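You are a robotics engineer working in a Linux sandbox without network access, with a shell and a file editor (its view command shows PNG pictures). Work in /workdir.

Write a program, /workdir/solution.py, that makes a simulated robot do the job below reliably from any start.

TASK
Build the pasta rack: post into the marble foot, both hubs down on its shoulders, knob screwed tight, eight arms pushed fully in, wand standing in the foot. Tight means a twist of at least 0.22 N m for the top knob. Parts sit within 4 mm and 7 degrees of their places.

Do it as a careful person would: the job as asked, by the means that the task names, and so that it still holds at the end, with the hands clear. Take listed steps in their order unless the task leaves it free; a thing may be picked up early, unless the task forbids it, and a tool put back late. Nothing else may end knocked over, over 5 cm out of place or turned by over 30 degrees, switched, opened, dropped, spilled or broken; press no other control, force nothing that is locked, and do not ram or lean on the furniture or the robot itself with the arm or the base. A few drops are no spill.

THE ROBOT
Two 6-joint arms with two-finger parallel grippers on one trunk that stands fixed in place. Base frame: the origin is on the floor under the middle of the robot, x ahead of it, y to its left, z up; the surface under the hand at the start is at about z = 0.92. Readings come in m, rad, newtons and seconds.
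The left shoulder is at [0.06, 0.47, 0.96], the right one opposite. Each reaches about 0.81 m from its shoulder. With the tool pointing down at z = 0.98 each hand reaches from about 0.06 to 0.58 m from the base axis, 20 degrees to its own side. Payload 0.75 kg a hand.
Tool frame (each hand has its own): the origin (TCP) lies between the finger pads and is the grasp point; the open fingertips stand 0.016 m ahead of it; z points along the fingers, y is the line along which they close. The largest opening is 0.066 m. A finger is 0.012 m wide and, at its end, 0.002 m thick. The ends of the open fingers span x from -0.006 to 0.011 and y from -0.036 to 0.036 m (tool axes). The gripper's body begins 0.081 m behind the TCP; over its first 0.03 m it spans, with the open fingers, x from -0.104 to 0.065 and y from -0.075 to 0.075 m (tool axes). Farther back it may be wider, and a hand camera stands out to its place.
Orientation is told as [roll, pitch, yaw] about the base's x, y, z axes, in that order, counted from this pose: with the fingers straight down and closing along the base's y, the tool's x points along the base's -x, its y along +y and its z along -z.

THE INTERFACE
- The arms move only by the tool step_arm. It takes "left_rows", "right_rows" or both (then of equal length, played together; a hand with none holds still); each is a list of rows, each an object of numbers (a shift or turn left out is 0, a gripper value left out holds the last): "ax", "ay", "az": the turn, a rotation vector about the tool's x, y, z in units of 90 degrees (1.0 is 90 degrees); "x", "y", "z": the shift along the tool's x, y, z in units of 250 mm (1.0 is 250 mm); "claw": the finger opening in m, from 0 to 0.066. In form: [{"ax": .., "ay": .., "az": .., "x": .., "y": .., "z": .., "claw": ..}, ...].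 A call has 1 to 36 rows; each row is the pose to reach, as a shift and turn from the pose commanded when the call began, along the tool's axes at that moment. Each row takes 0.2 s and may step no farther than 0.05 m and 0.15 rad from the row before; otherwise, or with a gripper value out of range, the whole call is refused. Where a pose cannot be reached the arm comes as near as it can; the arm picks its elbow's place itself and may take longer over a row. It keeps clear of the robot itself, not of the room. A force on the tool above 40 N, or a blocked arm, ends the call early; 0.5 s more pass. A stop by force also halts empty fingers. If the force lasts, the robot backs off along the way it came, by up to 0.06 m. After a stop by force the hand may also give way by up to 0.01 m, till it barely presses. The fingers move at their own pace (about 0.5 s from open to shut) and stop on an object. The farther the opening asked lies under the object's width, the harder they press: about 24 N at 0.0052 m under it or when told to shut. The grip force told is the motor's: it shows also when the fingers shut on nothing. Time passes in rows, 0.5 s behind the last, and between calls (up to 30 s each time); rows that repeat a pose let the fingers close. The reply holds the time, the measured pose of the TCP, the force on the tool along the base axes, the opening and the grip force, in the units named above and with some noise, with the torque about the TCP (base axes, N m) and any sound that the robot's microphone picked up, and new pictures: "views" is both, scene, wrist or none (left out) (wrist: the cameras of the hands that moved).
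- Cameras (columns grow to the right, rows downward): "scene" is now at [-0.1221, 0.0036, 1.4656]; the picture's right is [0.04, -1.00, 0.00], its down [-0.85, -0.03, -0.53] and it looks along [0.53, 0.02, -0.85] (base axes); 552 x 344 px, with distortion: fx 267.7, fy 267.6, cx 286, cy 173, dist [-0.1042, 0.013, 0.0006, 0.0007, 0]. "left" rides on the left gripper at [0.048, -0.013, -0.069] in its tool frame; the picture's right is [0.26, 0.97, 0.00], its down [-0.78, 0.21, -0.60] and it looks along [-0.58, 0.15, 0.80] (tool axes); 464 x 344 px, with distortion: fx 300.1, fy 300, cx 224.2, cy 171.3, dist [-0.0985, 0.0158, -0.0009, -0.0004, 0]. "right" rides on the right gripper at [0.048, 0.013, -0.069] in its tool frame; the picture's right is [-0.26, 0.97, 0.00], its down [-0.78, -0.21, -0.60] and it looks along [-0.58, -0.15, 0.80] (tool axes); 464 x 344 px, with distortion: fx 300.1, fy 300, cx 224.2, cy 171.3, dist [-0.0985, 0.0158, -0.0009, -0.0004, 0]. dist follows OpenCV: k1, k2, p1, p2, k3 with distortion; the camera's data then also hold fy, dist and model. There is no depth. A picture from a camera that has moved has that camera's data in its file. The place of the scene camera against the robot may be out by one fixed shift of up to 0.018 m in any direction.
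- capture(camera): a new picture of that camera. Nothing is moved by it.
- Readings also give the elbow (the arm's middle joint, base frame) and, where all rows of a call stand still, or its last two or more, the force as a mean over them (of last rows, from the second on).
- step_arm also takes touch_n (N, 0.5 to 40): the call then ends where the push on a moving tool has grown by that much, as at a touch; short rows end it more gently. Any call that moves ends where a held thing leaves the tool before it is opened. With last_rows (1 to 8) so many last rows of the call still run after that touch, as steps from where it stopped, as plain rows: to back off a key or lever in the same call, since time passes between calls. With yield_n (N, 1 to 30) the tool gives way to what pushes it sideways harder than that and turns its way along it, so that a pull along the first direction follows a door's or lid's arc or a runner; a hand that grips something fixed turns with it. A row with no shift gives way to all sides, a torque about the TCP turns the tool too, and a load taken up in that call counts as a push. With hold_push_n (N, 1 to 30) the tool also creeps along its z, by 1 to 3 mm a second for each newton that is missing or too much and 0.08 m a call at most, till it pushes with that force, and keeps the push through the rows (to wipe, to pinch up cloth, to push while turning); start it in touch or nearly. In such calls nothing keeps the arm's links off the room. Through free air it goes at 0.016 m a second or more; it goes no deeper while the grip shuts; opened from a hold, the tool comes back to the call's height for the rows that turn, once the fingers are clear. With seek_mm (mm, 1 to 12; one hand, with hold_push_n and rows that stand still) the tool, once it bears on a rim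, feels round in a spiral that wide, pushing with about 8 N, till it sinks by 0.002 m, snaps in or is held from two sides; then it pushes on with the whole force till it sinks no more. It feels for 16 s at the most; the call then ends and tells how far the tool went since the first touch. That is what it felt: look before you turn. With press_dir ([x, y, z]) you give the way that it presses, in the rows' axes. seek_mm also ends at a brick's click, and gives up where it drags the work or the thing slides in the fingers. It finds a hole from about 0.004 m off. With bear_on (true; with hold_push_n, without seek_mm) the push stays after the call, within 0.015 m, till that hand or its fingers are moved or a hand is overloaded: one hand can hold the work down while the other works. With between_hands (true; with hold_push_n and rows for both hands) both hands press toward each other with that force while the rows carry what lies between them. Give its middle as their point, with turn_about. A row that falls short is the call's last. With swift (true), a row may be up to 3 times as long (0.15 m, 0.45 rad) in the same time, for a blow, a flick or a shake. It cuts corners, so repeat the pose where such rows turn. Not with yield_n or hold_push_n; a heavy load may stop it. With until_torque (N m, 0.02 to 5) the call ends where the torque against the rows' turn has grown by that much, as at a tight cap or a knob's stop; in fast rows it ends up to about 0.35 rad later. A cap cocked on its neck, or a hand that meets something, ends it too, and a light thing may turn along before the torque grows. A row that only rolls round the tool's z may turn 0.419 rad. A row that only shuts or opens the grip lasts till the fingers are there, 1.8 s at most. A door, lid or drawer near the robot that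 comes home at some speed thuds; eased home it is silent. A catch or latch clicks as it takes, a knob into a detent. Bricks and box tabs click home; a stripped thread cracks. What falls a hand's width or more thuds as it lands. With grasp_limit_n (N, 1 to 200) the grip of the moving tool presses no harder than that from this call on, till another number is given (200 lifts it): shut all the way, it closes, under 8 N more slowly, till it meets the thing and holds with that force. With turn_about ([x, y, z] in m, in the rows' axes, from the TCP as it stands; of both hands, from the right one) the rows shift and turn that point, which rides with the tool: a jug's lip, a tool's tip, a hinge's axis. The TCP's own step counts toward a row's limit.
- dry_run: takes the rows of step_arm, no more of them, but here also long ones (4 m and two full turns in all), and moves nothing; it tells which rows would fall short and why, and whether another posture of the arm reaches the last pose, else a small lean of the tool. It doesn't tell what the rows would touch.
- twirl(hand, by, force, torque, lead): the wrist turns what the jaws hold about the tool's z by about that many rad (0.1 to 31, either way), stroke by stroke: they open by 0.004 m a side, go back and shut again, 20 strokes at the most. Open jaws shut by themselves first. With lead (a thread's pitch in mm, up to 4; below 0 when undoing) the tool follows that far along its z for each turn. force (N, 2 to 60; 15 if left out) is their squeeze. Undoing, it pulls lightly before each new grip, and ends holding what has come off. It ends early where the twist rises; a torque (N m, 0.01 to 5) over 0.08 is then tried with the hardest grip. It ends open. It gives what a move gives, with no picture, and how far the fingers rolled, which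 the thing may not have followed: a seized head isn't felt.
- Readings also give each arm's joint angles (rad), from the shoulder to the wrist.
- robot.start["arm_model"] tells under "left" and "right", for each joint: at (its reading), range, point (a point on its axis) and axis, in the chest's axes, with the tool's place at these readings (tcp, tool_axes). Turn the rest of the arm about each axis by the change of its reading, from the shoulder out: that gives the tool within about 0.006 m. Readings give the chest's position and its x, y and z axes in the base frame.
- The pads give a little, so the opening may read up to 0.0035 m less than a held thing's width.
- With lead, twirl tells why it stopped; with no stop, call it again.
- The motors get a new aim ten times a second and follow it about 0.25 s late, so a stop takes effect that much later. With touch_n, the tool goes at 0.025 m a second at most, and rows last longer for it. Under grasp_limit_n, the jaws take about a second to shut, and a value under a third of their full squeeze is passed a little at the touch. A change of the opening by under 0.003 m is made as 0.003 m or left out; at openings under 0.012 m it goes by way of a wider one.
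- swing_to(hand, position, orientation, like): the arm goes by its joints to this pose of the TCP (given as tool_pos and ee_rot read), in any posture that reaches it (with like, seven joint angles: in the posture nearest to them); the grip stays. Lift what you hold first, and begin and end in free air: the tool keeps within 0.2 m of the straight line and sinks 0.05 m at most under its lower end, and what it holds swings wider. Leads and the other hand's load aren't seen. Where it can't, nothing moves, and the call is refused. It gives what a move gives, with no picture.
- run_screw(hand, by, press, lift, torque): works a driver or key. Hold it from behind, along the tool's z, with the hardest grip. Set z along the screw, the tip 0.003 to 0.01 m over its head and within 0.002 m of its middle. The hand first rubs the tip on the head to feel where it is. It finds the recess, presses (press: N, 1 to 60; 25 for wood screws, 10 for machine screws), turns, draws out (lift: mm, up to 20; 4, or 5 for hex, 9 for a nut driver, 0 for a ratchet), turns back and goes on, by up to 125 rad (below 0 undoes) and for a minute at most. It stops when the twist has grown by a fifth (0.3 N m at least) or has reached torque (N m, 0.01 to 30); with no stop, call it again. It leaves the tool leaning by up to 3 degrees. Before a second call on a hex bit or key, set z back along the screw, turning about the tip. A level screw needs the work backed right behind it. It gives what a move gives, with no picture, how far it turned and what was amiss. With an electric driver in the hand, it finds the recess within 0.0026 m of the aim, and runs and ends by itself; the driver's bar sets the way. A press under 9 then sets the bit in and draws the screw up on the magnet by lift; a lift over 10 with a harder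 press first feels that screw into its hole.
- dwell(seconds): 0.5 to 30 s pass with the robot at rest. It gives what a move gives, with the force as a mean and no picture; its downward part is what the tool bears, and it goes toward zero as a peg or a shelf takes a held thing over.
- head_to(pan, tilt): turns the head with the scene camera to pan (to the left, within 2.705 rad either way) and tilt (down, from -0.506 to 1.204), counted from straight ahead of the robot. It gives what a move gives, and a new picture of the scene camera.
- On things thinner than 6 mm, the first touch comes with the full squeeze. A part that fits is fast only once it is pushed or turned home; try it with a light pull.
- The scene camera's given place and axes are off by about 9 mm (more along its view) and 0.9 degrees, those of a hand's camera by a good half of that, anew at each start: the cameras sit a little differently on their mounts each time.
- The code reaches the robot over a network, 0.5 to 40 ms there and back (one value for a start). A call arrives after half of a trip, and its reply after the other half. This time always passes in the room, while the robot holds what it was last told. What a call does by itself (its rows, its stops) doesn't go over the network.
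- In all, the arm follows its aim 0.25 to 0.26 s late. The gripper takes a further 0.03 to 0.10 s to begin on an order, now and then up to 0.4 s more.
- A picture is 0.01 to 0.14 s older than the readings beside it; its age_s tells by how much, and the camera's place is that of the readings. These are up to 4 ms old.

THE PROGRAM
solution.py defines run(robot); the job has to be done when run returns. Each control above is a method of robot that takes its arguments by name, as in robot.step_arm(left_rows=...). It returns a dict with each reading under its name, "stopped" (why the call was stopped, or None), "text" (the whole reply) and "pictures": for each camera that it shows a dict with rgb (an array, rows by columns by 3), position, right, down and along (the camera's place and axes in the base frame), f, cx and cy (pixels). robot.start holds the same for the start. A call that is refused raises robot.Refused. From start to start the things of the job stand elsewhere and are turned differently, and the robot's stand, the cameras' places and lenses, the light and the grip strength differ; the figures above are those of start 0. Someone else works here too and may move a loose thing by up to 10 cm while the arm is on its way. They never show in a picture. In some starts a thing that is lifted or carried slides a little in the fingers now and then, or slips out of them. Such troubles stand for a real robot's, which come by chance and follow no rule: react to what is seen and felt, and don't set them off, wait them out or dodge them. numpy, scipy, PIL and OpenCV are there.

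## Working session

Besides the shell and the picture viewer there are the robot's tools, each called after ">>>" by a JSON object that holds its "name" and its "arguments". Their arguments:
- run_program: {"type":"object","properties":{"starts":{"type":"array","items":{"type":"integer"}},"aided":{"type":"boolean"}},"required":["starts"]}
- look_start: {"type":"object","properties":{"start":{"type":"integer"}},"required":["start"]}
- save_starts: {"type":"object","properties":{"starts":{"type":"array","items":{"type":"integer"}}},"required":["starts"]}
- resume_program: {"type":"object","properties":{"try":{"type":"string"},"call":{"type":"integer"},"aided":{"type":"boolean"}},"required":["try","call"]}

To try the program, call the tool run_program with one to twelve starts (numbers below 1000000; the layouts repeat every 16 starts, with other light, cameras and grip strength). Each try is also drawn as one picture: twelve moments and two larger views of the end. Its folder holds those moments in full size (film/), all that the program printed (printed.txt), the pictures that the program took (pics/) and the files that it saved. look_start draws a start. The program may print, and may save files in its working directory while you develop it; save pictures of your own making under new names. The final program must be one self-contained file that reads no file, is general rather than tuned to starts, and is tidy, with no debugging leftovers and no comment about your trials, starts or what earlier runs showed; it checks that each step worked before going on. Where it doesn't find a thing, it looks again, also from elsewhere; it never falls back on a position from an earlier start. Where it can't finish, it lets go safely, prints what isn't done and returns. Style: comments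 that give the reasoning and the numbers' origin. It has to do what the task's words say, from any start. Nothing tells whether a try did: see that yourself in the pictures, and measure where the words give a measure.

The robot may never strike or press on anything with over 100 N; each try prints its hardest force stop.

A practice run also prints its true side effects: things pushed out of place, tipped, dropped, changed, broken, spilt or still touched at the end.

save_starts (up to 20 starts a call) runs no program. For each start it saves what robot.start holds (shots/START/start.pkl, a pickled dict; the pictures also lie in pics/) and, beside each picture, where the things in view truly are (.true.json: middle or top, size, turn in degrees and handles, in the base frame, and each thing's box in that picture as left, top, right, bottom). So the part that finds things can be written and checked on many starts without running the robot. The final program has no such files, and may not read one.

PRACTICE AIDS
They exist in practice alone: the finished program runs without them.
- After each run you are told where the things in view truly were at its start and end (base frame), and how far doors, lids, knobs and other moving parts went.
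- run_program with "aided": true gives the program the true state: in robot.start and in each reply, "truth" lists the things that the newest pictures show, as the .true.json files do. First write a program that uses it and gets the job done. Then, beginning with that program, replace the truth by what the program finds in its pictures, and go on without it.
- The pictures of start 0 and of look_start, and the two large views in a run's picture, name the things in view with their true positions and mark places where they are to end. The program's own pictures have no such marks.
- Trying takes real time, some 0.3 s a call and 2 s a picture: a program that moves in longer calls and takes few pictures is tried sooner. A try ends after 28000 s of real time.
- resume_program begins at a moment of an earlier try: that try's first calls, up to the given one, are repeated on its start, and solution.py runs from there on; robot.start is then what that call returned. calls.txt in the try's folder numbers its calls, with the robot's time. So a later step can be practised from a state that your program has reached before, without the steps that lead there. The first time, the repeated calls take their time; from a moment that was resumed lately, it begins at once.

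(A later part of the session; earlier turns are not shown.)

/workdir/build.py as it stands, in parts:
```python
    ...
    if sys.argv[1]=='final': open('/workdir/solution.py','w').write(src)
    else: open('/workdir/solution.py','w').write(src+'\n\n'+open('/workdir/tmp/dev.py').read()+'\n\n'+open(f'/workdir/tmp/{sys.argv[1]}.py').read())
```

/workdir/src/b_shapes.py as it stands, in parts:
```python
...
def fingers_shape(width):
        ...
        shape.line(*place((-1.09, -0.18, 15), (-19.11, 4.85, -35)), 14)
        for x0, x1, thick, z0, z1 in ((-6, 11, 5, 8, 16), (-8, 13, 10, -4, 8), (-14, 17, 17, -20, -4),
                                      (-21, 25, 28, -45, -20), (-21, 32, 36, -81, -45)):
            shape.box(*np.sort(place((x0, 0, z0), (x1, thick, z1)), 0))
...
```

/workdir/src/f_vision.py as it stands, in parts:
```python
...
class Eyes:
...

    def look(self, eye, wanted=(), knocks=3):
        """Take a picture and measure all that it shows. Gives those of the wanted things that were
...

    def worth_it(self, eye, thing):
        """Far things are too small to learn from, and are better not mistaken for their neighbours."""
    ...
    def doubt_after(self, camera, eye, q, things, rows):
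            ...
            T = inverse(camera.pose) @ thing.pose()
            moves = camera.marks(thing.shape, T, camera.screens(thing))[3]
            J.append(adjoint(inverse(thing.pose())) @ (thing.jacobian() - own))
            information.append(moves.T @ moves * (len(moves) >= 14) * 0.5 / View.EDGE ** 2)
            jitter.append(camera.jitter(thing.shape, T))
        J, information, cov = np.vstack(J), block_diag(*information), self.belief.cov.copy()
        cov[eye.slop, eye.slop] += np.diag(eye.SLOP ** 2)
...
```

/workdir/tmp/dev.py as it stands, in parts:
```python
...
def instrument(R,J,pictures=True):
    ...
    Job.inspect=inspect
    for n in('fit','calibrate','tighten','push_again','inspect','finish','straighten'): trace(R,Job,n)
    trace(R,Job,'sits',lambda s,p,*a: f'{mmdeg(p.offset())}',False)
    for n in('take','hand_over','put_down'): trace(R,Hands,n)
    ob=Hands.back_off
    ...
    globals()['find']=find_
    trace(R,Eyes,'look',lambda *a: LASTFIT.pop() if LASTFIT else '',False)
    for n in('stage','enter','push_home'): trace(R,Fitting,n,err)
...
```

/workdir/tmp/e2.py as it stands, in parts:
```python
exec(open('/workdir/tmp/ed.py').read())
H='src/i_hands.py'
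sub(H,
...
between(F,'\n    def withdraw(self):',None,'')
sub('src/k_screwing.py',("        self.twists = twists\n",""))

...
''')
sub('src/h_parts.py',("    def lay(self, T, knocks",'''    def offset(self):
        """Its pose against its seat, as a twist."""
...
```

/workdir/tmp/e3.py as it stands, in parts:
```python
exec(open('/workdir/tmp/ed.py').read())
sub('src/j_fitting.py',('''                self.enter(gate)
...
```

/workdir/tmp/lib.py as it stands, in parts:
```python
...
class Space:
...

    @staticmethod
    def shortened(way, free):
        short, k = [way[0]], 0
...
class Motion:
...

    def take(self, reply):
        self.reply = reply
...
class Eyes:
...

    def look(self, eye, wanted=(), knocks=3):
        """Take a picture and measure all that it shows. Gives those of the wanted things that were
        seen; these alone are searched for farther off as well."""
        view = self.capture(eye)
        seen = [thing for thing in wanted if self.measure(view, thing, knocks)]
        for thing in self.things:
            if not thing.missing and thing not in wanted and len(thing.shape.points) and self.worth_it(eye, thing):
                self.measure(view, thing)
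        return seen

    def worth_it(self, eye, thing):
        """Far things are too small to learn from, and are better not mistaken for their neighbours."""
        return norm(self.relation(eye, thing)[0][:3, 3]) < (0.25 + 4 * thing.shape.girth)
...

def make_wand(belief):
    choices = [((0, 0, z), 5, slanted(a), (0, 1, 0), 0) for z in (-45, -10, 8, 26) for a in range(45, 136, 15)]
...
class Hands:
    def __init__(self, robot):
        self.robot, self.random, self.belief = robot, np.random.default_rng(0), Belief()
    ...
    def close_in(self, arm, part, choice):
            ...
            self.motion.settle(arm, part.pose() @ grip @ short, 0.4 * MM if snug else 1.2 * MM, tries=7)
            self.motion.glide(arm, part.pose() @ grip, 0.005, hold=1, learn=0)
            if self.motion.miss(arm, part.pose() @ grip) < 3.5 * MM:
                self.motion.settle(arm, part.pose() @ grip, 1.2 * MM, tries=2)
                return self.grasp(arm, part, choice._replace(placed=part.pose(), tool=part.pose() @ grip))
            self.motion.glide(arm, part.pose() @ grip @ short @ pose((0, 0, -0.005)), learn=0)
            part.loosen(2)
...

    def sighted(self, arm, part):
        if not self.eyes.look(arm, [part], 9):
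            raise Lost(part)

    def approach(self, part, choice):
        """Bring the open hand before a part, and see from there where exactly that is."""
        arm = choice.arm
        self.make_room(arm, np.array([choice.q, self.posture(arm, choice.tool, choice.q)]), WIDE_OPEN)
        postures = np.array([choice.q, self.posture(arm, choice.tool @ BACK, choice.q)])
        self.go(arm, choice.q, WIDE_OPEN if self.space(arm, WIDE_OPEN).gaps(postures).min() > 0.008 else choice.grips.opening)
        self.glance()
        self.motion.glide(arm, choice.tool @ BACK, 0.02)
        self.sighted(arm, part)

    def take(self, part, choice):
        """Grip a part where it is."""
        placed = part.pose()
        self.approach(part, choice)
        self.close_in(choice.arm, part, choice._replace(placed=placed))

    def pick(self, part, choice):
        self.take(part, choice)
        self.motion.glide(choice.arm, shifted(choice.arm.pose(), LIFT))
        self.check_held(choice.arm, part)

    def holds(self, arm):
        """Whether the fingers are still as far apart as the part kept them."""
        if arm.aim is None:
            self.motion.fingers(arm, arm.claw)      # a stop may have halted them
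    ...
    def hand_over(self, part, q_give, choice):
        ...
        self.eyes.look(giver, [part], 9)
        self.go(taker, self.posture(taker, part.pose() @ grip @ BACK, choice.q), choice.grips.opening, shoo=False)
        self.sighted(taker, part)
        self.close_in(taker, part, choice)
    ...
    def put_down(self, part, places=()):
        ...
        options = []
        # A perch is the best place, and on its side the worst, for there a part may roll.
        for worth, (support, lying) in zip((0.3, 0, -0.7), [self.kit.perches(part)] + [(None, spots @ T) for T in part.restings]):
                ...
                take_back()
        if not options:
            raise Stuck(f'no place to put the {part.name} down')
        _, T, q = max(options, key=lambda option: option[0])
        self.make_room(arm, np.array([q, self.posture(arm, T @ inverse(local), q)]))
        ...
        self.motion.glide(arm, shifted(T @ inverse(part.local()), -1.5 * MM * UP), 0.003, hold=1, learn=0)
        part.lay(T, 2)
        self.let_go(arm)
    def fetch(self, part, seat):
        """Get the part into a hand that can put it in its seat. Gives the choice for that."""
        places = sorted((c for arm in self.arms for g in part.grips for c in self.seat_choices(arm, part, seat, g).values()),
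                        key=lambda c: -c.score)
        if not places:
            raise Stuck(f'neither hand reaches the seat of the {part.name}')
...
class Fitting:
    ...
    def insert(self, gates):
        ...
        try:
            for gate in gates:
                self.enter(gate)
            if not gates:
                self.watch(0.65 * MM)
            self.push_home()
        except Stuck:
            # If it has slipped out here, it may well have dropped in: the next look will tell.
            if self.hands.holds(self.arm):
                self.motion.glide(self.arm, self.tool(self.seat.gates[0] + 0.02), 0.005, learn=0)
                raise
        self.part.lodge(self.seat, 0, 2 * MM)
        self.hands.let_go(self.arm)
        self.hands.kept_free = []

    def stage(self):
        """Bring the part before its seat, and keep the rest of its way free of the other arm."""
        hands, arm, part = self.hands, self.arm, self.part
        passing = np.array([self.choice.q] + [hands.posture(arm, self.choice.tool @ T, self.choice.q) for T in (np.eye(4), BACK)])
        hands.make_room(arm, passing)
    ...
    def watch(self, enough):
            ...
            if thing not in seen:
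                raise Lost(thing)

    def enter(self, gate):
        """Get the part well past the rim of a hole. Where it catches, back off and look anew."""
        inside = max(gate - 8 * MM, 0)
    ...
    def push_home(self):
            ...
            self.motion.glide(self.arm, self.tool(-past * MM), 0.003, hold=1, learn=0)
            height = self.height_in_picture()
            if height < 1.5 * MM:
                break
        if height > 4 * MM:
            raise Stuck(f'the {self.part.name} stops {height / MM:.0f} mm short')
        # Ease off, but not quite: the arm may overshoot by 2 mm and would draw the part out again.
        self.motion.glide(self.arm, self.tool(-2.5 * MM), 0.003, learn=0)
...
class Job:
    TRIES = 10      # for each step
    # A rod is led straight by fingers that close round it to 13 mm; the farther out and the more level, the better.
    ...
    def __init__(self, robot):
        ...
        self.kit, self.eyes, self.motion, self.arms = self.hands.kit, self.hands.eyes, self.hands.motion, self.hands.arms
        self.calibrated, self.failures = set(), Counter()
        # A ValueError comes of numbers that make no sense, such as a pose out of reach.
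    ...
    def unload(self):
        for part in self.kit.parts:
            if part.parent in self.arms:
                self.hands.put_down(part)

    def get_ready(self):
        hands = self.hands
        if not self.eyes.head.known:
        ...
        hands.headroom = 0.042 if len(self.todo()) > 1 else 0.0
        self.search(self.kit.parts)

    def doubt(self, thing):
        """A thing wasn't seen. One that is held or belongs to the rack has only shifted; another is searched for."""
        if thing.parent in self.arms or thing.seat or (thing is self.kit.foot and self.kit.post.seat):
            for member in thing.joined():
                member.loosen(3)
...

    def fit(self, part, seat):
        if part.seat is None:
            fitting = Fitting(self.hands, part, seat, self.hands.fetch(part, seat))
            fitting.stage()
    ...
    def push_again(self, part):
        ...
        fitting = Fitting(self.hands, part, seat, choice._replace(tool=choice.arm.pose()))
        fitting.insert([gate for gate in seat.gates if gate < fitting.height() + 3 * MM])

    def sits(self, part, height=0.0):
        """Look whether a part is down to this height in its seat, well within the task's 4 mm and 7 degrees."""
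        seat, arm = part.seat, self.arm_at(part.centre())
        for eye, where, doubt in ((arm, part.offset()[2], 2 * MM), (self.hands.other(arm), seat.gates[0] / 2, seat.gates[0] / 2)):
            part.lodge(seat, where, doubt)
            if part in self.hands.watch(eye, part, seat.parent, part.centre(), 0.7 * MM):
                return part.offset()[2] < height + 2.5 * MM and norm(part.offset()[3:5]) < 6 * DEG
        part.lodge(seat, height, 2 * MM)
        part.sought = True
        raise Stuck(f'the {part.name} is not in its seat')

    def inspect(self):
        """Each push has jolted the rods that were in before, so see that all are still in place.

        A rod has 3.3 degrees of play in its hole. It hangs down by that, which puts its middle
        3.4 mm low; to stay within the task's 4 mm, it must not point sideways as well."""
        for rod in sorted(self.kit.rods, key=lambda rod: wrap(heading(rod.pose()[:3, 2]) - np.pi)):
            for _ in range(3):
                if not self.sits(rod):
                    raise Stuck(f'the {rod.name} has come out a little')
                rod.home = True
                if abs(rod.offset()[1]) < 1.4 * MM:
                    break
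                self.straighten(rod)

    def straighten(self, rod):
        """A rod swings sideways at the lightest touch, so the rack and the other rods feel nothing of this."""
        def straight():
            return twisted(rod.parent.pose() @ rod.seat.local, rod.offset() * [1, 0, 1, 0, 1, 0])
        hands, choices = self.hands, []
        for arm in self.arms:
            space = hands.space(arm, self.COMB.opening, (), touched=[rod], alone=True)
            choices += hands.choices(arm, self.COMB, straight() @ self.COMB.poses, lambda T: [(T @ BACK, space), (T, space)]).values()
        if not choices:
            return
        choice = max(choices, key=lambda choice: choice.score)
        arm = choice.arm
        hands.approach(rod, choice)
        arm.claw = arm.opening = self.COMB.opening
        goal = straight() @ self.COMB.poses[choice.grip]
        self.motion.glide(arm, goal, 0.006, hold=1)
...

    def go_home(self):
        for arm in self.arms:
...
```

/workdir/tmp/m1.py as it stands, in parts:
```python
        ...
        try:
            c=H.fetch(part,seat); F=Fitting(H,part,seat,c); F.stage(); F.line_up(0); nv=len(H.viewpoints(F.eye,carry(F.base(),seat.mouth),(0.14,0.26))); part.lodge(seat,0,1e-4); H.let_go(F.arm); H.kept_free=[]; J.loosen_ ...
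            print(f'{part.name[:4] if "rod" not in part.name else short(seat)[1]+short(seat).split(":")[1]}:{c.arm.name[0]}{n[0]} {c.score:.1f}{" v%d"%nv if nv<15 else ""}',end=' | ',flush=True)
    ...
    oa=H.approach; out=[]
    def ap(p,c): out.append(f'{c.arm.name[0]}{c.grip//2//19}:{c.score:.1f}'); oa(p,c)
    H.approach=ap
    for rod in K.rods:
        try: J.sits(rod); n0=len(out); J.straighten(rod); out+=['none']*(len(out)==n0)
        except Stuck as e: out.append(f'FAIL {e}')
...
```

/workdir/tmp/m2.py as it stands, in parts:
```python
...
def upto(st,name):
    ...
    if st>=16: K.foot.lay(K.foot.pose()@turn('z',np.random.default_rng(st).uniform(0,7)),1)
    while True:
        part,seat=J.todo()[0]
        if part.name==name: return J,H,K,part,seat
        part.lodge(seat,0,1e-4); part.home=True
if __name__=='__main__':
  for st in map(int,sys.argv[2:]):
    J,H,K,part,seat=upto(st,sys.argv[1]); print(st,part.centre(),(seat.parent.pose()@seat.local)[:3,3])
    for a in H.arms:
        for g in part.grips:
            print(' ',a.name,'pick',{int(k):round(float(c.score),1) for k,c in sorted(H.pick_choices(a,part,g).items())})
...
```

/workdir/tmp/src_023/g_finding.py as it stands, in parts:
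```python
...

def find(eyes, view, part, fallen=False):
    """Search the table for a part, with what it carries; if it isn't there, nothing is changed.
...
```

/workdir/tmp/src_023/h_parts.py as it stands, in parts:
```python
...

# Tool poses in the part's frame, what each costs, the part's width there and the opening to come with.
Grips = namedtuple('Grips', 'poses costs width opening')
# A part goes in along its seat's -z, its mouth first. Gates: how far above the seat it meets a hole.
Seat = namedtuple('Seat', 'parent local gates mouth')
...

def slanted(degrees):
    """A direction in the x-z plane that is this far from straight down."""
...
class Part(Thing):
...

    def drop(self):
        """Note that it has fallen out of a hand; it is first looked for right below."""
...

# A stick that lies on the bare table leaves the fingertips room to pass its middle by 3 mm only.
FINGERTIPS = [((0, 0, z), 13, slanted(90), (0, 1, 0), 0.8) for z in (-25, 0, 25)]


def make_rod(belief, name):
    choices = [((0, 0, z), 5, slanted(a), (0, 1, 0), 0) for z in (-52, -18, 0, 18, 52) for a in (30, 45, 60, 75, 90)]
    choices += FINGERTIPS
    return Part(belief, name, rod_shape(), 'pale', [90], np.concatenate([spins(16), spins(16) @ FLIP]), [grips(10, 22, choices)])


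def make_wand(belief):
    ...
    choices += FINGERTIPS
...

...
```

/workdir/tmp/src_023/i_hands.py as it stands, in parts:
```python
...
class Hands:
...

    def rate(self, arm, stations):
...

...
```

View /workdir/tmp/a.png

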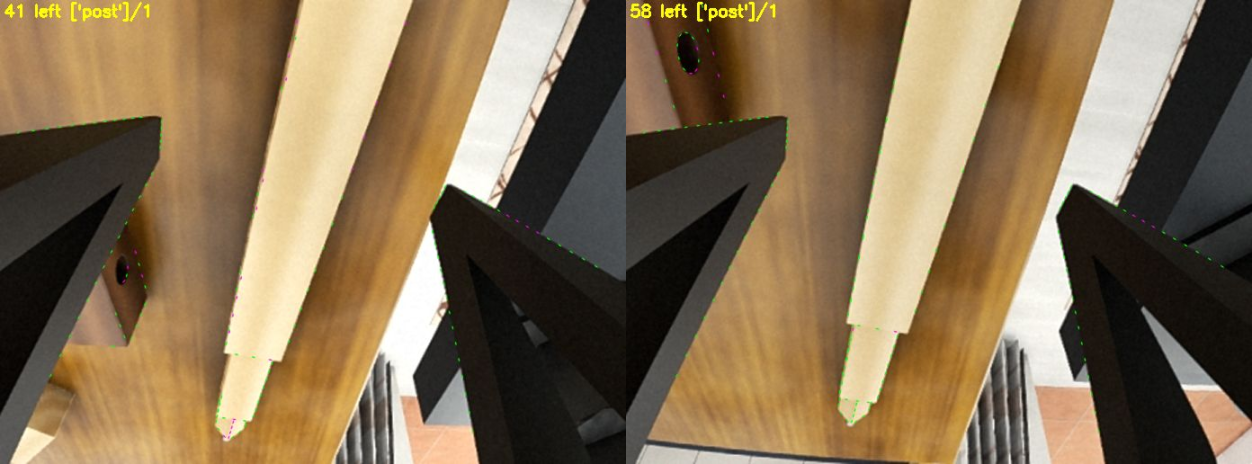

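```bash
cd /workdir; cat > tmp/e1.py <<'EOF'
exec(open('/workdir/tmp/ed.py').read())
# ---- shapes
sub('src/b_shapes.py',
('''((-6, 11, 5, 8, 16), (-8, 13, 10, -4, 8), (-14, 17, 17, -20, -4),
                                      (-21, 25, 28, -45, -20), (-21, 32, 36, -81, -45)):''',
'''((-2.5, 11, 3.5, 12, 16), (-5, 12, 5.5, 7, 12), (-8, 13, 10, -4, 7),
                                      (-14, 17, 17, -20, -4), (-21, 25, 28, -45, -20), (-21, 32, 36, -81, -45)):'''))
# ---- parts
between('src/h_parts.py','# Tool poses in the part','# A part goes in along','''# Tool poses in the part's frame, what each costs, the part's width there, the opening to come with,
# and by how much the fingers then feel on till something stops them.
Grips = namedtuple('Grips', 'poses costs width opening press', defaults=[0.0])
''')
sub('src/h_parts.py',
('''def slanted(degrees):''','''def by_the_tips(grips_, press=0):
    """The same grips with the middle of the fingertips, which is 4.5 mm off the tool's axis, on their points."""
    return grips_._replace(poses=grips_.poses @ pose((-4.5 * MM, 0, 0)), press=press * MM)


def slanted(degrees):'''),
('''# A stick that lies on the bare table leaves the fingertips room to pass its middle by 3 mm only.
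FINGERTIPS = [((0, 0, z), 13, slanted(90), (0, 1, 0), 0.8) for z in (-25, 0, 25)]
''','''# A stick on the bare table leaves no room for such grips. The fingertips stop 2 mm short of its
# middle and then go on till they bear on the table.
FINGERTIPS = by_the_tips(grips(10, 22, [((0, 0, z), 18, slanted(a), (0, 1, 0), abs(z) / 150 + abs(90 - a) / 100)
                                        for z in (-50, -25, 0, 25, 45) for a in (50, 70, 90, 110, 130)]), 10)
'''),
("    choices += FINGERTIPS\n",""),
("np.concatenate([spins(16), spins(16) @ FLIP]), [grips(10, 22, choices)])","np.concatenate([spins(16), spins(16) @ FLIP]),\n                [grips(10, 22, choices), FINGERTIPS])"),
("spins(16), [grips(10, 22, choices)])","spins(16), [grips(10, 22, choices), FINGERTIPS])"),
('''    def drop(self):''','''    def clasp(self, arm, local):
        """Note that it is held. The pads centre and square it; it can still slide along them and swing between them."""
        self.put(arm, local, spread((0.7, 0.2, 0.7), (0.5, 1.2, 0.5)), spread((1, 0.1, 1), (0.25, 2, 0.25)), inverse(local))
        self.home = False

    def drop(self):'''))
# ---- vision
sub('src/f_vision.py',
('''            moves = camera.marks(thing.shape, T, camera.screens(thing))[3]
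''','''            moves = camera.marks(thing.shape, T, camera.screens(thing))[3]
            if len(moves) < 14:
                return 3 * self.doubt(rows)     # it wouldn't even show
            moves = moves - moves.mean(0) * (thing.shape.profile is not None)
'''),
("moves.T @ moves * (len(moves) >= 14) * 0.5 / View.EDGE ** 2","moves.T @ moves * 0.5 / View.EDGE ** 2"))
sub('src/g_finding.py',
('''def find(eyes, view, part, fallen=False):''','''def find_in_hand(eyes, view, part):
    """Search for a held part that has swung far about the line between the pads, or slid along them."""
    take_back, arm, local, found = eyes.remember(), part.parent, part.local(), []
    for angle in np.arange(-105, 106, 15) * DEG:
        part.clasp(arm, turn('y', angle) @ local)
        fit = eyes.match(view, part, 5)[0]
        if fit and fit.quality > eyes.GOOD + 4 / fit.count:
            found.append((fit.merit - 2 * abs(angle), twisted(part.local(), fit.twist)))
    if found:
        part.clasp(arm, max(found, key=lambda f: f[0])[1])
        part.loosen(3)
        if eyes.measure(view, part):
            return True
    take_back()
    return False


def find(eyes, view, part, fallen=False):'''))
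# ---- hands
sub('src/i_hands.py',
("def rate(self, arm, stations):","def rate(self, arm, stations, fine=3):"),
("space.gaps(q[gap > 0], fine=3))","space.gaps(q[gap > 0], fine))"),
("self.rate(giver, [(gives, giving), (gives @ BACK, giving)])","self.rate(giver, [(gives, giving), (gives @ BACK, giving)], 0.5)"),
("self.rate(taker, [(takes @ BACK, taking), (takes, taking)])","self.rate(taker, [(takes @ BACK, taking), (takes, taking)], 0.5)"),
('''        local = twisted(np.eye(4), slip) @ nominal
        part.put(arm, local, spread((0.7, 0.2, 0.7), (0.5, 1.2, 0.5)), spread((1, 0.1, 1), (0.25, 2, 0.25)), inverse(local))
        part.home = False
''','''        part.clasp(arm, twisted(np.eye(4), slip) @ nominal)
'''),
('''"""Shut the fingers. The pads centre and square the part; the rest of its pose stays."""''','''"""Shut the fingers on a part, and see by their width that they have it."""'''),
("def watch(self, arm, thing, other, point, enough):","def watch(self, arm, thing, other, point, enough, anew=False):"),
('''known well enough at this point, or can't be known better. Gives those that were seen."""''','''known well enough at this point, or can't be known better. Gives those that were seen.
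        Anew: not from where the hand has just looked."""'''),
("> 0.12 * (count > 0)]","> 0.12 * (anew or count > 0)]"),
('''            latest = self.eyes.look(arm, things, 9 if count and latest != things else 3)
''','''            latest = self.look(arm, things, 9 if count and latest != things else 3)
'''),
('''    def viewpoints(self''','''    def look(self, arm, things, knocks):
        """A wide search also tries whether what the other hand holds has swung round in it."""
        view = self.eyes.capture(arm)
        seen = self.eyes.study(view, things, knocks)
        return [thing for thing in things
                if thing in seen or (knocks > 3 and thing.parent is self.other(arm) and find_in_hand(self.eyes, view, thing))]

    def viewpoints(self'''))
between('src/f_vision.py','    def look(self, eye, wanted','    def worth_it','''    def study(self, view, wanted, knocks=3):
        """Measure all that a view shows. Gives those of the wanted things that were seen; these
        alone are searched for farther off as well."""
        seen = [thing for thing in wanted if self.measure(view, thing, knocks)]
        for thing in self.things:
            if not thing.missing and thing not in wanted and len(thing.shape.points) and self.worth_it(view.eye, thing):
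                self.measure(view, thing)
        return seen

''')
EOF
python3 tmp/e1.py; grep -n "eyes.look\|\.look(" src/*.py
```

```text
src/i_hands.py:164:            latest = self.look(arm, things, 9 if count and latest != things else 3)
src/i_hands.py:239:        if not self.eyes.look(arm, [part], 9):
src/i_hands.py:326:        self.eyes.look(giver, [part], 9)
src/j_fitting.py:111:        eyes.look(self.eye, things)
src/l_job.py:158:            if not self.eyes.look(arm, [target], 0) and target is foot:
```

```bash
cd /workdir; cat > tmp/e1.py <<'EOF'
exec(open('/workdir/tmp/ed.py').read())
between('src/f_vision.py','    def study(self, view','    def worth_it','''    def look(self, eye, wanted=(), knocks=3):
        """Take a picture and measure all that it shows. Gives those of the wanted things that were
        seen; these alone are searched for farther off as well."""
        view = self.capture(eye)
        seen = [thing for thing in wanted if self.measure(view, thing, knocks)
                or (knocks > 3 and thing.parent in self.arms and thing.parent is not eye and find_in_hand(self, view, thing))]
        for thing in self.things:
            if not thing.missing and thing not in wanted and len(thing.shape.points) and self.worth_it(eye, thing):
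                self.measure(view, thing)
        return seen

''')
between('src/i_hands.py','    def look(self, arm, things','    def viewpoints','''    def examine(self, part):
        """Look at a held part from across the pads, till it shows how it lies between them."""
        eye, tool = self.other(part.parent), part.parent.pose()
        for _ in range(4):
            postures = self.viewpoints(eye, tool[:3, 3], (0.2, 0.32))
            if len(postures):
                across = abs((eye.pose(postures) @ eye.lens())[:, :3, 2] @ tool[:3, 1])
                self.go(eye, postures[(across + 0.25 * self.random.normal(size=len(postures))).argmax()], WIDE_OPEN, shoo=False)
                if self.eyes.look(eye, [part], 9):
                    return

''')
sub('src/i_hands.py',("latest = self.look(","latest = self.eyes.look("))
between('src/i_hands.py','''            self.motion.glide(arm, part.pose() @ grip, 0.005, hold=1, learn=0)
''','''            self.motion.glide(arm, part.pose() @ grip @ short @ pose((0, 0, -0.005))''','''            # In two halves, so that a fingertip that lands on the part doesn't press hard.
            goal = part.pose() @ grip
            if all(self.reaches(arm, T) for T in (goal @ pose(short[:3, 3] / 2), goal)):
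                self.motion.settle(arm, goal, 1.2 * MM, tries=2)
                if choice.grips.press:
                    self.motion.glide(arm, goal @ pose(choice.grips.press * UP), 0.003, hold=1, learn=0)
                return self.grasp(arm, part, choice._replace(placed=part.pose(), tool=goal))
''')
sub('src/i_hands.py',
('''    @staticmethod
    def clearance(''','''    def reaches(self, arm, goal):
        self.motion.glide(arm, goal, 0.005, hold=1, learn=0)
        return self.motion.miss(arm, goal) < 3.5 * MM

    @staticmethod
    def clearance('''))
between('src/i_hands.py','    def sighted(self','    def take(self','''    def sighted(self, arm, part):
        """See that a part is where the hand was sent, and that it lies still."""
        planned = part.pose() @ pose(part.middle)
        for _ in range(3):
            before = part.centre()
            if not self.eyes.look(arm, [part], 9):
                raise Lost(part)
            change = twist_between(planned, part.pose() @ pose(part.middle))
            if norm(change[:3]) > 0.018 or norm(change[3:]) > 15 * DEG:
                raise Stuck(f'the {part.name} has moved')
            if norm(part.centre() - before) < 5 * MM:
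                break

    def widest(self, arm, tool, like, opening):
        """The opening to wait with before a grip. Wide open fingers leave their camera the best view."""
        postures = np.array([like] + [self.posture(arm, tool @ T, like) for T in (BACK, pose((0, 0, -0.035)))])
        return WIDE_OPEN if self.space(arm, WIDE_OPEN).gaps(postures).min() > 0.005 else opening

    def approach(self, part, choice):
        """Bring the open hand before a part, and see from there where exactly that is."""
        arm = choice.arm
        self.make_room(arm, np.array([choice.q, self.posture(arm, choice.tool, choice.q)]), WIDE_OPEN)
        self.go(arm, choice.q, self.widest(arm, choice.tool, choice.q, choice.grips.opening))
        self.glance()
        self.motion.glide(arm, choice.tool @ BACK, 0.02)
        self.sighted(arm, part)

''')
sub('src/i_hands.py',
('''        self.go(taker, self.posture(taker, part.pose() @ grip @ BACK, choice.q), choice.grips.opening, shoo=False)
''','''        q = self.posture(taker, part.pose() @ grip @ BACK, choice.q)
        self.go(taker, q, self.widest(taker, part.pose() @ grip, q, choice.grips.opening), shoo=False)
'''),
('''        places = sorted((c for arm in self.arms for g in part.grips for c in self.seat_choices(arm, part, seat, g).values()),
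                        key=lambda c: -c.score)
''','''        places = sorted((c for arm, grips_ in product(self.arms, part.grips) if not grips_.press
                         for c in self.seat_choices(arm, part, seat, grips_).values()), key=lambda c: -c.score)
'''))
between('src/i_hands.py',"        # A perch is the best place","        if not options:",'''        # A perch is the best place. Where the fingers reach under a part, it has to drop the last 10 mm;
        # the worst is on its side, for there it may roll.
        ways = [(0.3, 0, *self.kit.perches(part)), (-0.7, 10 * MM, None, spots @ part.restings[0])]
        ways += [(-0.7 * (k > 0), 0, None, spots @ T) for k, T in enumerate(part.restings)]
        for worth, drop, support, lying in ways:
            others = [boxes_of(t.shape, t.pose()) for t in self.things if t.known and t not in (part, support)]
            lying = lying[gaps_between(boxes_of(part.shape, lying), joined(others)) > 0.015]
            lying = self.random.permutation((lying[:, None] @ part.alike).reshape(-1, 4, 4))[:1000]
            tools, space = shifted(lying @ inverse(local), drop * UP), self.space(arm, arm.opening, (), alone=True)
            index, q, score = self.rate(arm, [(shifted(tools, LIFT), space), (tools, space), (tools @ BACK, space)])
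            for k in np.argsort(-score)[:40:8]:
                take_back = self.eyes.remember()
                part.lay(lying[index[k]], 1)
                options.append((score[k] + worth + (self.best_pick(part, places)[1] if places else 0), lying[index[k]], drop, q[k]))
                take_back()
''')
between('src/i_hands.py',"        _, T, q = max(options","        part.lay(T, 2)",'''        _, T, drop, q = max(options, key=lambda option: option[0])
        tool = shifted(T @ inverse(local), drop * UP)
        self.make_room(arm, np.array([q, self.posture(arm, tool, q)]))
        self.go(arm, q)
        self.check_held(arm, part)
        self.motion.glide(arm, shifted(tool, 8 * MM * UP), hold=1)
        self.motion.glide(arm, shifted(tool, -1.5 * MM * UP), 0.003, hold=1, learn=0)
''')
# ---- fitting
between('src/j_fitting.py','''        try:
            for gate in gates:''','    def stage(self)','''        try:
            for gate in gates:
                self.enter(gate)
        except Stuck:
            if self.hands.holds(self.arm):
                self.motion.glide(self.arm, self.tool(self.seat.gates[0] + 0.02), 0.005, learn=0)
                raise
        # If it has slipped out here, it may well have dropped in; and once it is in its last hole,
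        # it is left there whatever happens. The next look will tell how it sits.
        try:
            if self.hands.holds(self.arm):
                self.push_home()
        finally:
            self.part.lodge(self.seat, 0, 2 * MM)
            self.hands.kept_free = []
            self.hands.let_go(self.arm)

''')
sub('src/j_fitting.py',
('''                raise Lost(thing)
''','''                raise Lost(thing)
        if norm(twist_between(self.choice.tool, self.tool(0))[3:]) > 15 * DEG:
            raise Stuck(f'the {self.part.name} has turned in the fingers')
'''),
('''            height = self.height_in_picture()
            if height < 1.5 * MM:
                break
        if height > 4 * MM:
            raise Stuck(f'the {self.part.name} stops {height / MM:.0f} mm short')
''','''            if self.height_in_picture() < 1.5 * MM:
                break
'''))
# ---- job
between('src/l_job.py','    TRIES = 10','    def __init__(self, robot)','''    TRIES = 12      # for each step
''')
sub('src/l_job.py',
("self.calibrated, self.failures = set(), Counter()","self.calibrated, self.inspected, self.failures = set(), set(), Counter()"),
('''        self.search(self.kit.parts)
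''','''        for part in self.kit.parts:
            if part.sought and part.parent in self.arms:
                part.sought = False
                hands.examine(part)
        self.search(self.kit.parts)
'''),
('''        """A thing wasn't seen. One that is held or belongs to the rack has only shifted; another is searched for."""
        if thing.parent in self.arms or thing.seat or (thing is self.kit.foot and self.kit.post.seat):
''','''        """A thing wasn't seen. One that belongs to the rack has only shifted; another is searched for."""
        if thing.seat or (thing is self.kit.foot and self.kit.post.seat):
'''),
('''    def fit(self, part, seat):
''','''    def fit(self, part, seat):
        self.inspected.clear()
'''),
('''        fitting.insert([gate for gate in seat.gates if gate < fitting.height() + 3 * MM])
''','''        fitting.insert([gate for gate in seat.gates if gate < fitting.height() + 3 * MM])
'''))
between('src/l_job.py','    def sits(self','    def go_home','''    def sits(self, part, height=0.0):
        """Look whether a part is down to this height in its seat, well within the task's 4 mm and 7
        degrees. A look may take something behind the part for its end, so it takes two to say no."""
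        hands, seat, near = self.hands, part.seat, self.arm_at(part.centre())
        seen, noes, half = False, 0, seat.gates[0] / 2
        for count, (eye, where, doubt) in enumerate(((near, height, 2 * MM), (near, height + 2 * MM, 3 * MM), (hands.other(near), half, half))):
            take_back = self.eyes.remember()
            part.lodge(seat, where, doubt)
            shown = part in hands.watch(eye, part, seat.parent, part.centre(), 0.7 * MM, anew=count > 0)
            seen |= shown
            if shown and hands.belief.cov[part.slot, part.slot][2, 2] < (1.5 * MM) ** 2:
                if part.offset()[2] < height + 2.5 * MM and norm(part.offset()[3:5]) < 6 * DEG:
                    return True
                noes += 1
                if noes == 2:
                    break
            elif count:
                take_back()
        if not seen:
            part.sought = True
            raise Stuck(f'the {part.name} is not in its seat')
        return not noes

    def inspect(self):
        """Each push has jolted the rods that were in before, so see that all are still in place.

        A rod has 3.3 degrees of play in its hole. It hangs down by that, which puts its middle
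        3.4 mm low; to stay within the task's 4 mm, it must not point sideways as well."""
        for rod in sorted(set(self.kit.rods) - self.inspected, key=lambda rod: wrap(heading(rod.pose()[:3, 2]) - np.pi)):
            for nudges in range(3):
                if not self.sits(rod):
                    raise Stuck(f'the {rod.name} has come out a little')
                rod.home = True
                self.inspected.add(rod)
                if abs(rod.offset()[1]) < 1.5 * MM or nudges == 2 or not self.nudge(rod):
                    break

    def nudge(self, rod):
        """Push a rod straight with the shut fingertips, if a hand gets there. It swings sideways at
        the lightest touch, so the rack and the other rods feel nothing of this."""
        def straight():
            return twisted(rod.parent.pose() @ rod.seat.local, rod.offset() * [1, 0, 1, 0, 1, 0])
        hands, pokes_, choices = self.hands, pokes(np.sign(rod.offset()[1])), []
        for arm in self.arms:
            space = hands.space(arm, pokes_.opening, (), touched=[rod], alone=True)
            choices += hands.choices(arm, pokes_, straight() @ pokes_.poses, lambda T: [(T @ BACK, space), (T, space)]).values()
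        if not choices:
            return False
        choice = max(choices, key=lambda choice: choice.score)
        arm = choice.arm
        hands.approach(rod, choice)
        self.motion.fingers(arm, 0.0)
        goal = straight() @ pokes_.poses[choice.grip]
        self.motion.settle(arm, goal @ pose((0, 0, -0.016)), 0.7 * MM)
        self.motion.glide(arm, goal, 0.003, hold=1, learn=0)
        self.motion.glide(arm, goal @ BACK, 0.008)
        self.motion.fingers(arm, pokes_.opening)
        return True

''')
sub('src/h_parts.py',
('''def make_wand(belief):''','''def pokes(side):
    """Where the shut fingertips, their edge upright, just touch a seated rod from this side (its y).
    The farther out, the more level and the more square to it, the better."""
    choices = []
    for z, inward, pitch in product((5, 30, 55), range(-45, 61, 15), range(-45, 46, 15)):
        along = carry(turn('z', pitch * DEG) @ turn('x', side * inward * DEG), (0, -side, 0))
        reach = (5.5 + 2 * abs(np.sin(inward * DEG))) / np.cos(inward * DEG)
        choices.append(((0, 0, z), 16 + reach, along, np.cross(along, (1, 0, 0)), (55 - z) / 60 + abs(pitch) / 60 + abs(inward) / 120))
    return by_the_tips(grips(0, 30, choices))


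def make_wand(belief):'''))
sub('tmp/dev.py',("'finish','straighten'","'finish','nudge'"),("for n in('take','hand_over','put_down')","for n in('take','hand_over','put_down','examine')"))
EOF
python3 tmp/e1.py; python3 build.py; python3 - <<'EOF'
exec(open('/workdir/tmp/lib.py').read())
for side in (1,-1):
    print(side,np.round(carry(turn('z', 0) @ turn('x', side * 30 * DEG), (0, -side, 0)),2))
EOF
```

```text
1 [ 0.   -0.87 -0.5 ]
-1 [ 0.    0.87 -0.5 ]
```

```bash
cd /workdir; cat > tmp/e1.py <<'EOF'
exec(open('/workdir/tmp/ed.py').read())
between('src/l_job.py','        hands, seat, near = self.hands, part.seat','    def inspect(self','''        hands, seat, near = self.hands, part.seat, self.arm_at(part.centre())
        low, half = min(part.offset()[2], height), seat.gates[0] / 2
        seen, noes = False, []
        for eye, where, doubt in ((near, low, 2 * MM), (near, low + 2 * MM, 3 * MM), (hands.other(near), half, half)):
            part.lodge(seat, where, doubt)
            shown = part in hands.watch(eye, part, seat.parent, part.centre(), 0.7 * MM, anew=where > low)
            seen |= shown
            if shown and hands.belief.cov[part.slot, part.slot][2, 2] < (1.5 * MM) ** 2:
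                if part.offset()[2] < height + 2.5 * MM and norm(part.offset()[3:5]) < 6 * DEG:
                    return True
                noes.append(part.offset()[2])
                if len(noes) == 2:
                    return False
        part.lodge(seat, max(noes, default=low), 2 * MM)
        if not seen:
            part.sought = True
            raise Stuck(f'the {part.name} is not in its seat')
        return not noes

''')
between('src/l_job.py','            for nudges in range(3):','    def nudge(self','''            while True:
                if not self.sits(rod):
                    raise Stuck(f'the {rod.name} has come out a little')
                rod.home = True
                if abs(rod.offset()[1]) < 1.5 * MM or self.nudges[rod] == 2 or not self.nudge(rod):
                    break
            self.inspected.add(rod)

''')
sub('src/l_job.py',
("self.calibrated, self.inspected, self.failures = set(), set(), Counter()","self.calibrated, self.inspected, self.failures, self.nudges = set(), set(), Counter(), Counter()"),
('''        hands, pokes_, choices = self.hands,''','''        self.nudges[rod] += 1
        hands, pokes_, choices = self.hands,'''))
sub('src/j_fitting.py',
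('''            if self.hands.holds(self.arm):
                self.push_home()
''','''            if not gates:
                self.watch(0.65 * MM)
            if self.hands.holds(self.arm):
                self.push_home()
'''))
sub('src/k_screwing.py',
('''        self.swing_back(index)
        return max''','''        self.knob.lodge(self.knob.seat, self.height, 2 * MM)
        self.swing_back(index)
        return max'''))
sub('tmp/dev.py',("    trace(R,Eyes,'look',","""    ofh=find_in_hand
    def fih(e,v,p):
        l0=p.local(); r=ofh(e,v,p); log(R,f'find_in_hand {p.name} -> {r} {mmdeg(twist_between(inverse(l0),inverse(p.local())))}'); return r
    globals()['find_in_hand']=fih
    trace(R,Eyes,'look',"""))
sub('tmp/m1.py',("try: J.sits(rod); n0=len(out); J.straighten(rod); out+=['none']*(len(out)==n0)","""try:
            for sd in (1,-1):
                rod.lodge(rod.seat,0,1e-4); H.belief.mean[rod.slot]=np.array([3.3*MM,sd*2.5*MM,0,-sd*2.5*DEG,3.2*DEG,0]); n0=len(out); J.nudge(rod); out+=['none']*(len(out)==n0)"""),
("{c.grip//2//19}:{c.score:.1f}","{c.grip//2//56}i{c.grip//2//7%8*15-45}p{c.grip//2%7*15-45}:{c.score:.1f}"),("J.sits(part); ",""))
EOF
python3 tmp/e1.py; python3 build.py; (timeout 500 python3 tmp/m1.py 0 5 > tmp/m1.a 2>&1 &  timeout 500 python3 tmp/m1.py 18 23 > tmp/m1.b 2>&1; wait); cat tmp/m1.a tmp/m1.b
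```

```text
 0 foot [0.38 0.  ] 16
post:l0 2.0 | pale:r1 2.3 | dark:r1 2.7 | knob:l0 1.6 | arc l 23 | d61:l1 2.6 | p16:l1 2.4 | p106:r0 2.4 | d-29:r0 2.5 | d151:r0 2.5 | p-74:r0 2.5 | p-164:r0 2.3 | d-119:r0 0.9 | wand:r0 1.6 v3 | comb l2i30p0:2.6 none l2i0p-15:2.6 none l2i15p0:2.6 l2i60p0:2.3 none r2i0p-15:2.5 r2i15p0:2.4 l2i15p0:2.7 none r2i15p0:2.7 r2i15p0:2.7 l2i15p0:2.6 r2i60p0:2.4 l2i0p-15:2.5 time 767

 5 foot [0.4  0.01] -155
post:l0 2.1 | pale:r1 2.3 | dark:r1 2.7 | knob:l0 2.7 | arc l 22 | p25:l1 2.4 | d70:l1 2.5 | d-20:r0 2.6 | p115:r0 2.5 | p-65:r0 2.4 | d160:r0 2.4 | d-110:r0 2.1 | p-155:r0 2.2 | wand:r0 2.2 v5 | comb l2i15p0:2.7 r2i-30p30:1.6 FAIL no free way for the right arm l2i0p15:2.5 none none r2i0p-15:2.5 l2i15p0:2.7 l2i45p0:2.4 none r2i30p0:2.6 r2i15p15:2.4 l2i15p0:2.7 r2i45p0:2.4 r2i30p0:2.5 r2i30p0:2.5 l2i15p0:2.7 time 787

 18 foot [ 0.43 -0.03] 63
post:l0 2.0 | pale:r1 2.4 | dark:r1 2.4 | knob:l0 2.6 | arc r 22 | p63:l1 2.5 | d18:l1 1.7 | d108:r0 2.4 | p-27:r0 2.6 | p153:r0 2.1 | d-72:r0 2.2 | d-162:r0 2.2 | p-117:r0 1.5 | wand:l1 1.4 v1 | comb l2i30p0:2.6 none l2i-15p15:2.1 none l2i0p15:2.5 l2i45p0:2.4 none r2i30p-15:2.0 r2i15p0:2.5 l2i15p0:2.7 none r2i0p-15:2.6 r2i30p0:2.6 l2i30p0:2.6 r2i45p0:2.3 l2i0p15:2.6 time 827

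 23 foot [ 0.37 -0.01] 20
post:l0 2.1 | pale:r1 2.4 | dark:r1 2.5 | knob:l0 2.0 | arc r 25 | d65:l1 2.5 | p20:l1 2.3 | p110:r0 2.4 | d-25:r0 2.5 | d155:r0 2.5 | p-70:r0 2.5 | p-160:r0 2.3 | d-115:r0 1.5 | wand:r0 1.6 v4 | comb l2i45p0:2.5 l0i60p45:-1.2 l2i30p0:2.6 none r2i0p-15:2.4 l2i45p0:2.4 none r2i30p0:2.5 r2i15p0:2.3 l2i15p0:2.6 none r2i15p0:2.6 r2i15p0:2.7 l2i15p0:2.6 r2i45p0:2.3 l2i-15p-15:2.4 time 835
```

```bash
cd /workdir; cat > tmp/e1.py <<'EOF'
exec(open('/workdir/tmp/ed.py').read())
between('src/l_job.py','        for rod in sorted(set(self.kit.rods) - self.inspected','    def nudge(self','''        # Round the rack, from the far side on: there no fingertip may get behind a rod, and it has to be gripped.
        for rod in sorted(set(self.kit.rods) - self.inspected, key=lambda rod: wrap(heading(rod.pose()[:3, 2]) - 110 * DEG)):
            while True:
                if not self.sits(rod):
                    raise Stuck(f'the {rod.name} has come out a little')
                rod.home = True
                if abs(rod.offset()[1]) < 1.6 * MM or self.nudges[rod] == 2:
                    break
                self.nudges[rod] += 1
                if not self.nudge(rod):
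                    self.push_again(rod)
            self.inspected.add(rod)

''')
sub('src/l_job.py',('''        self.nudges[rod] += 1
        hands, pokes_''','''        hands, pokes_'''),
('''        if not choices:
            return False
        choice = max(choices, key=lambda choice: choice.score)
''','''        choice = max(choices, key=lambda choice: choice.score, default=None)
        if not choice or choice.score < 1:
            return False
'''))
EOF
python3 tmp/e1.py
cat > tmp/inj.py <<'EOF'
def inject(R,J,plan):
    """plan: {part: 'drop'|'slide'}; happens once, somewhere on a way with that part in hand."""
    H=J.hands; M=H.motion; of=M.follow; rnd=np.random.default_rng(int(abs(R.start['right_joint angles'][0])*1e6)+R.n)
    ot=M.travel; state={'on':False}
    def travel(arm,way,**k):
        state['on']=True
        try: return ot(arm,way,**k)
        finally: state['on']=False
    def follow(arm,path,**k):
        held=H.held(arm)
        if state['on'] and held and held[0] in plan and len(path)>3:
            part=held[0]; kind=plan.pop(part); cut=int(rnd.integers(1,len(path)))
            of(arm,path[:cut],learn=0); rows=arm.name+'_rows'
            log(R,f'INJECT {kind} {part.name} at {np.round(part.centre(),3)}')
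            if kind=='drop':
                R.step_arm(**{rows:[dict(claw=min(arm.width+0.016,0.066))]*4+[dict(claw=0.0)]*4}); M.take(R.dwell(seconds=1))
                raise Stuck('injected drop')
            R.step_arm(**{rows:[dict(claw=0.0)]*2},grasp_limit_n=1.5); M.take(R.step_arm(**{rows:[dict(claw=0.0)]*3},grasp_limit_n=200))
            return of(arm,path[cut:],**k)
        return of(arm,path,**k)
    M.travel,M.follow=travel,follow
def main(R,J):
    K=J.kit; rnd=np.random.default_rng(int(sum(abs(x) for x in R.start['right_tool_pos']+R.start['left_tool_pos'])*1e4)+int(R.start['pictures']['scene']['f']*1000))
    plan={}
    big=[K.post,K.pale,K.dark,K.knob][rnd.integers(4)]
    if rnd.random()<0.7: plan[big]='drop' if rnd.random()<0.7 else 'slide'
    st=rnd.permutation(9)[:3]; sticks=K.rods+[K.wand]
    plan[sticks[st[0]]]='slide'; plan[sticks[st[1]]]='drop'; plan[sticks[st[2]]]='drop'
    log(R,'PLAN '+str({p.name:k for p,k in plan.items()}))
    inject(R,J,plan); J.build(); J.finish()
def run(robot):
    dev_run(robot,main=main)
EOF
python3 build.py inj; python3 -c "
import pickle
s=pickle.load(open('/workdir/shots/0/start.pkl','rb')); print(type(s['right_tool_pos']), s['right_joint angles'])
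exec(open('/workdir/solution.py').read())"; rm -rf tmp/src_024; cp -r src tmp/src_024
```

```text
<class 'list'> [0.857, 0.005, 0.0, 1.278, 0.0, 1.871, 0.859]
```

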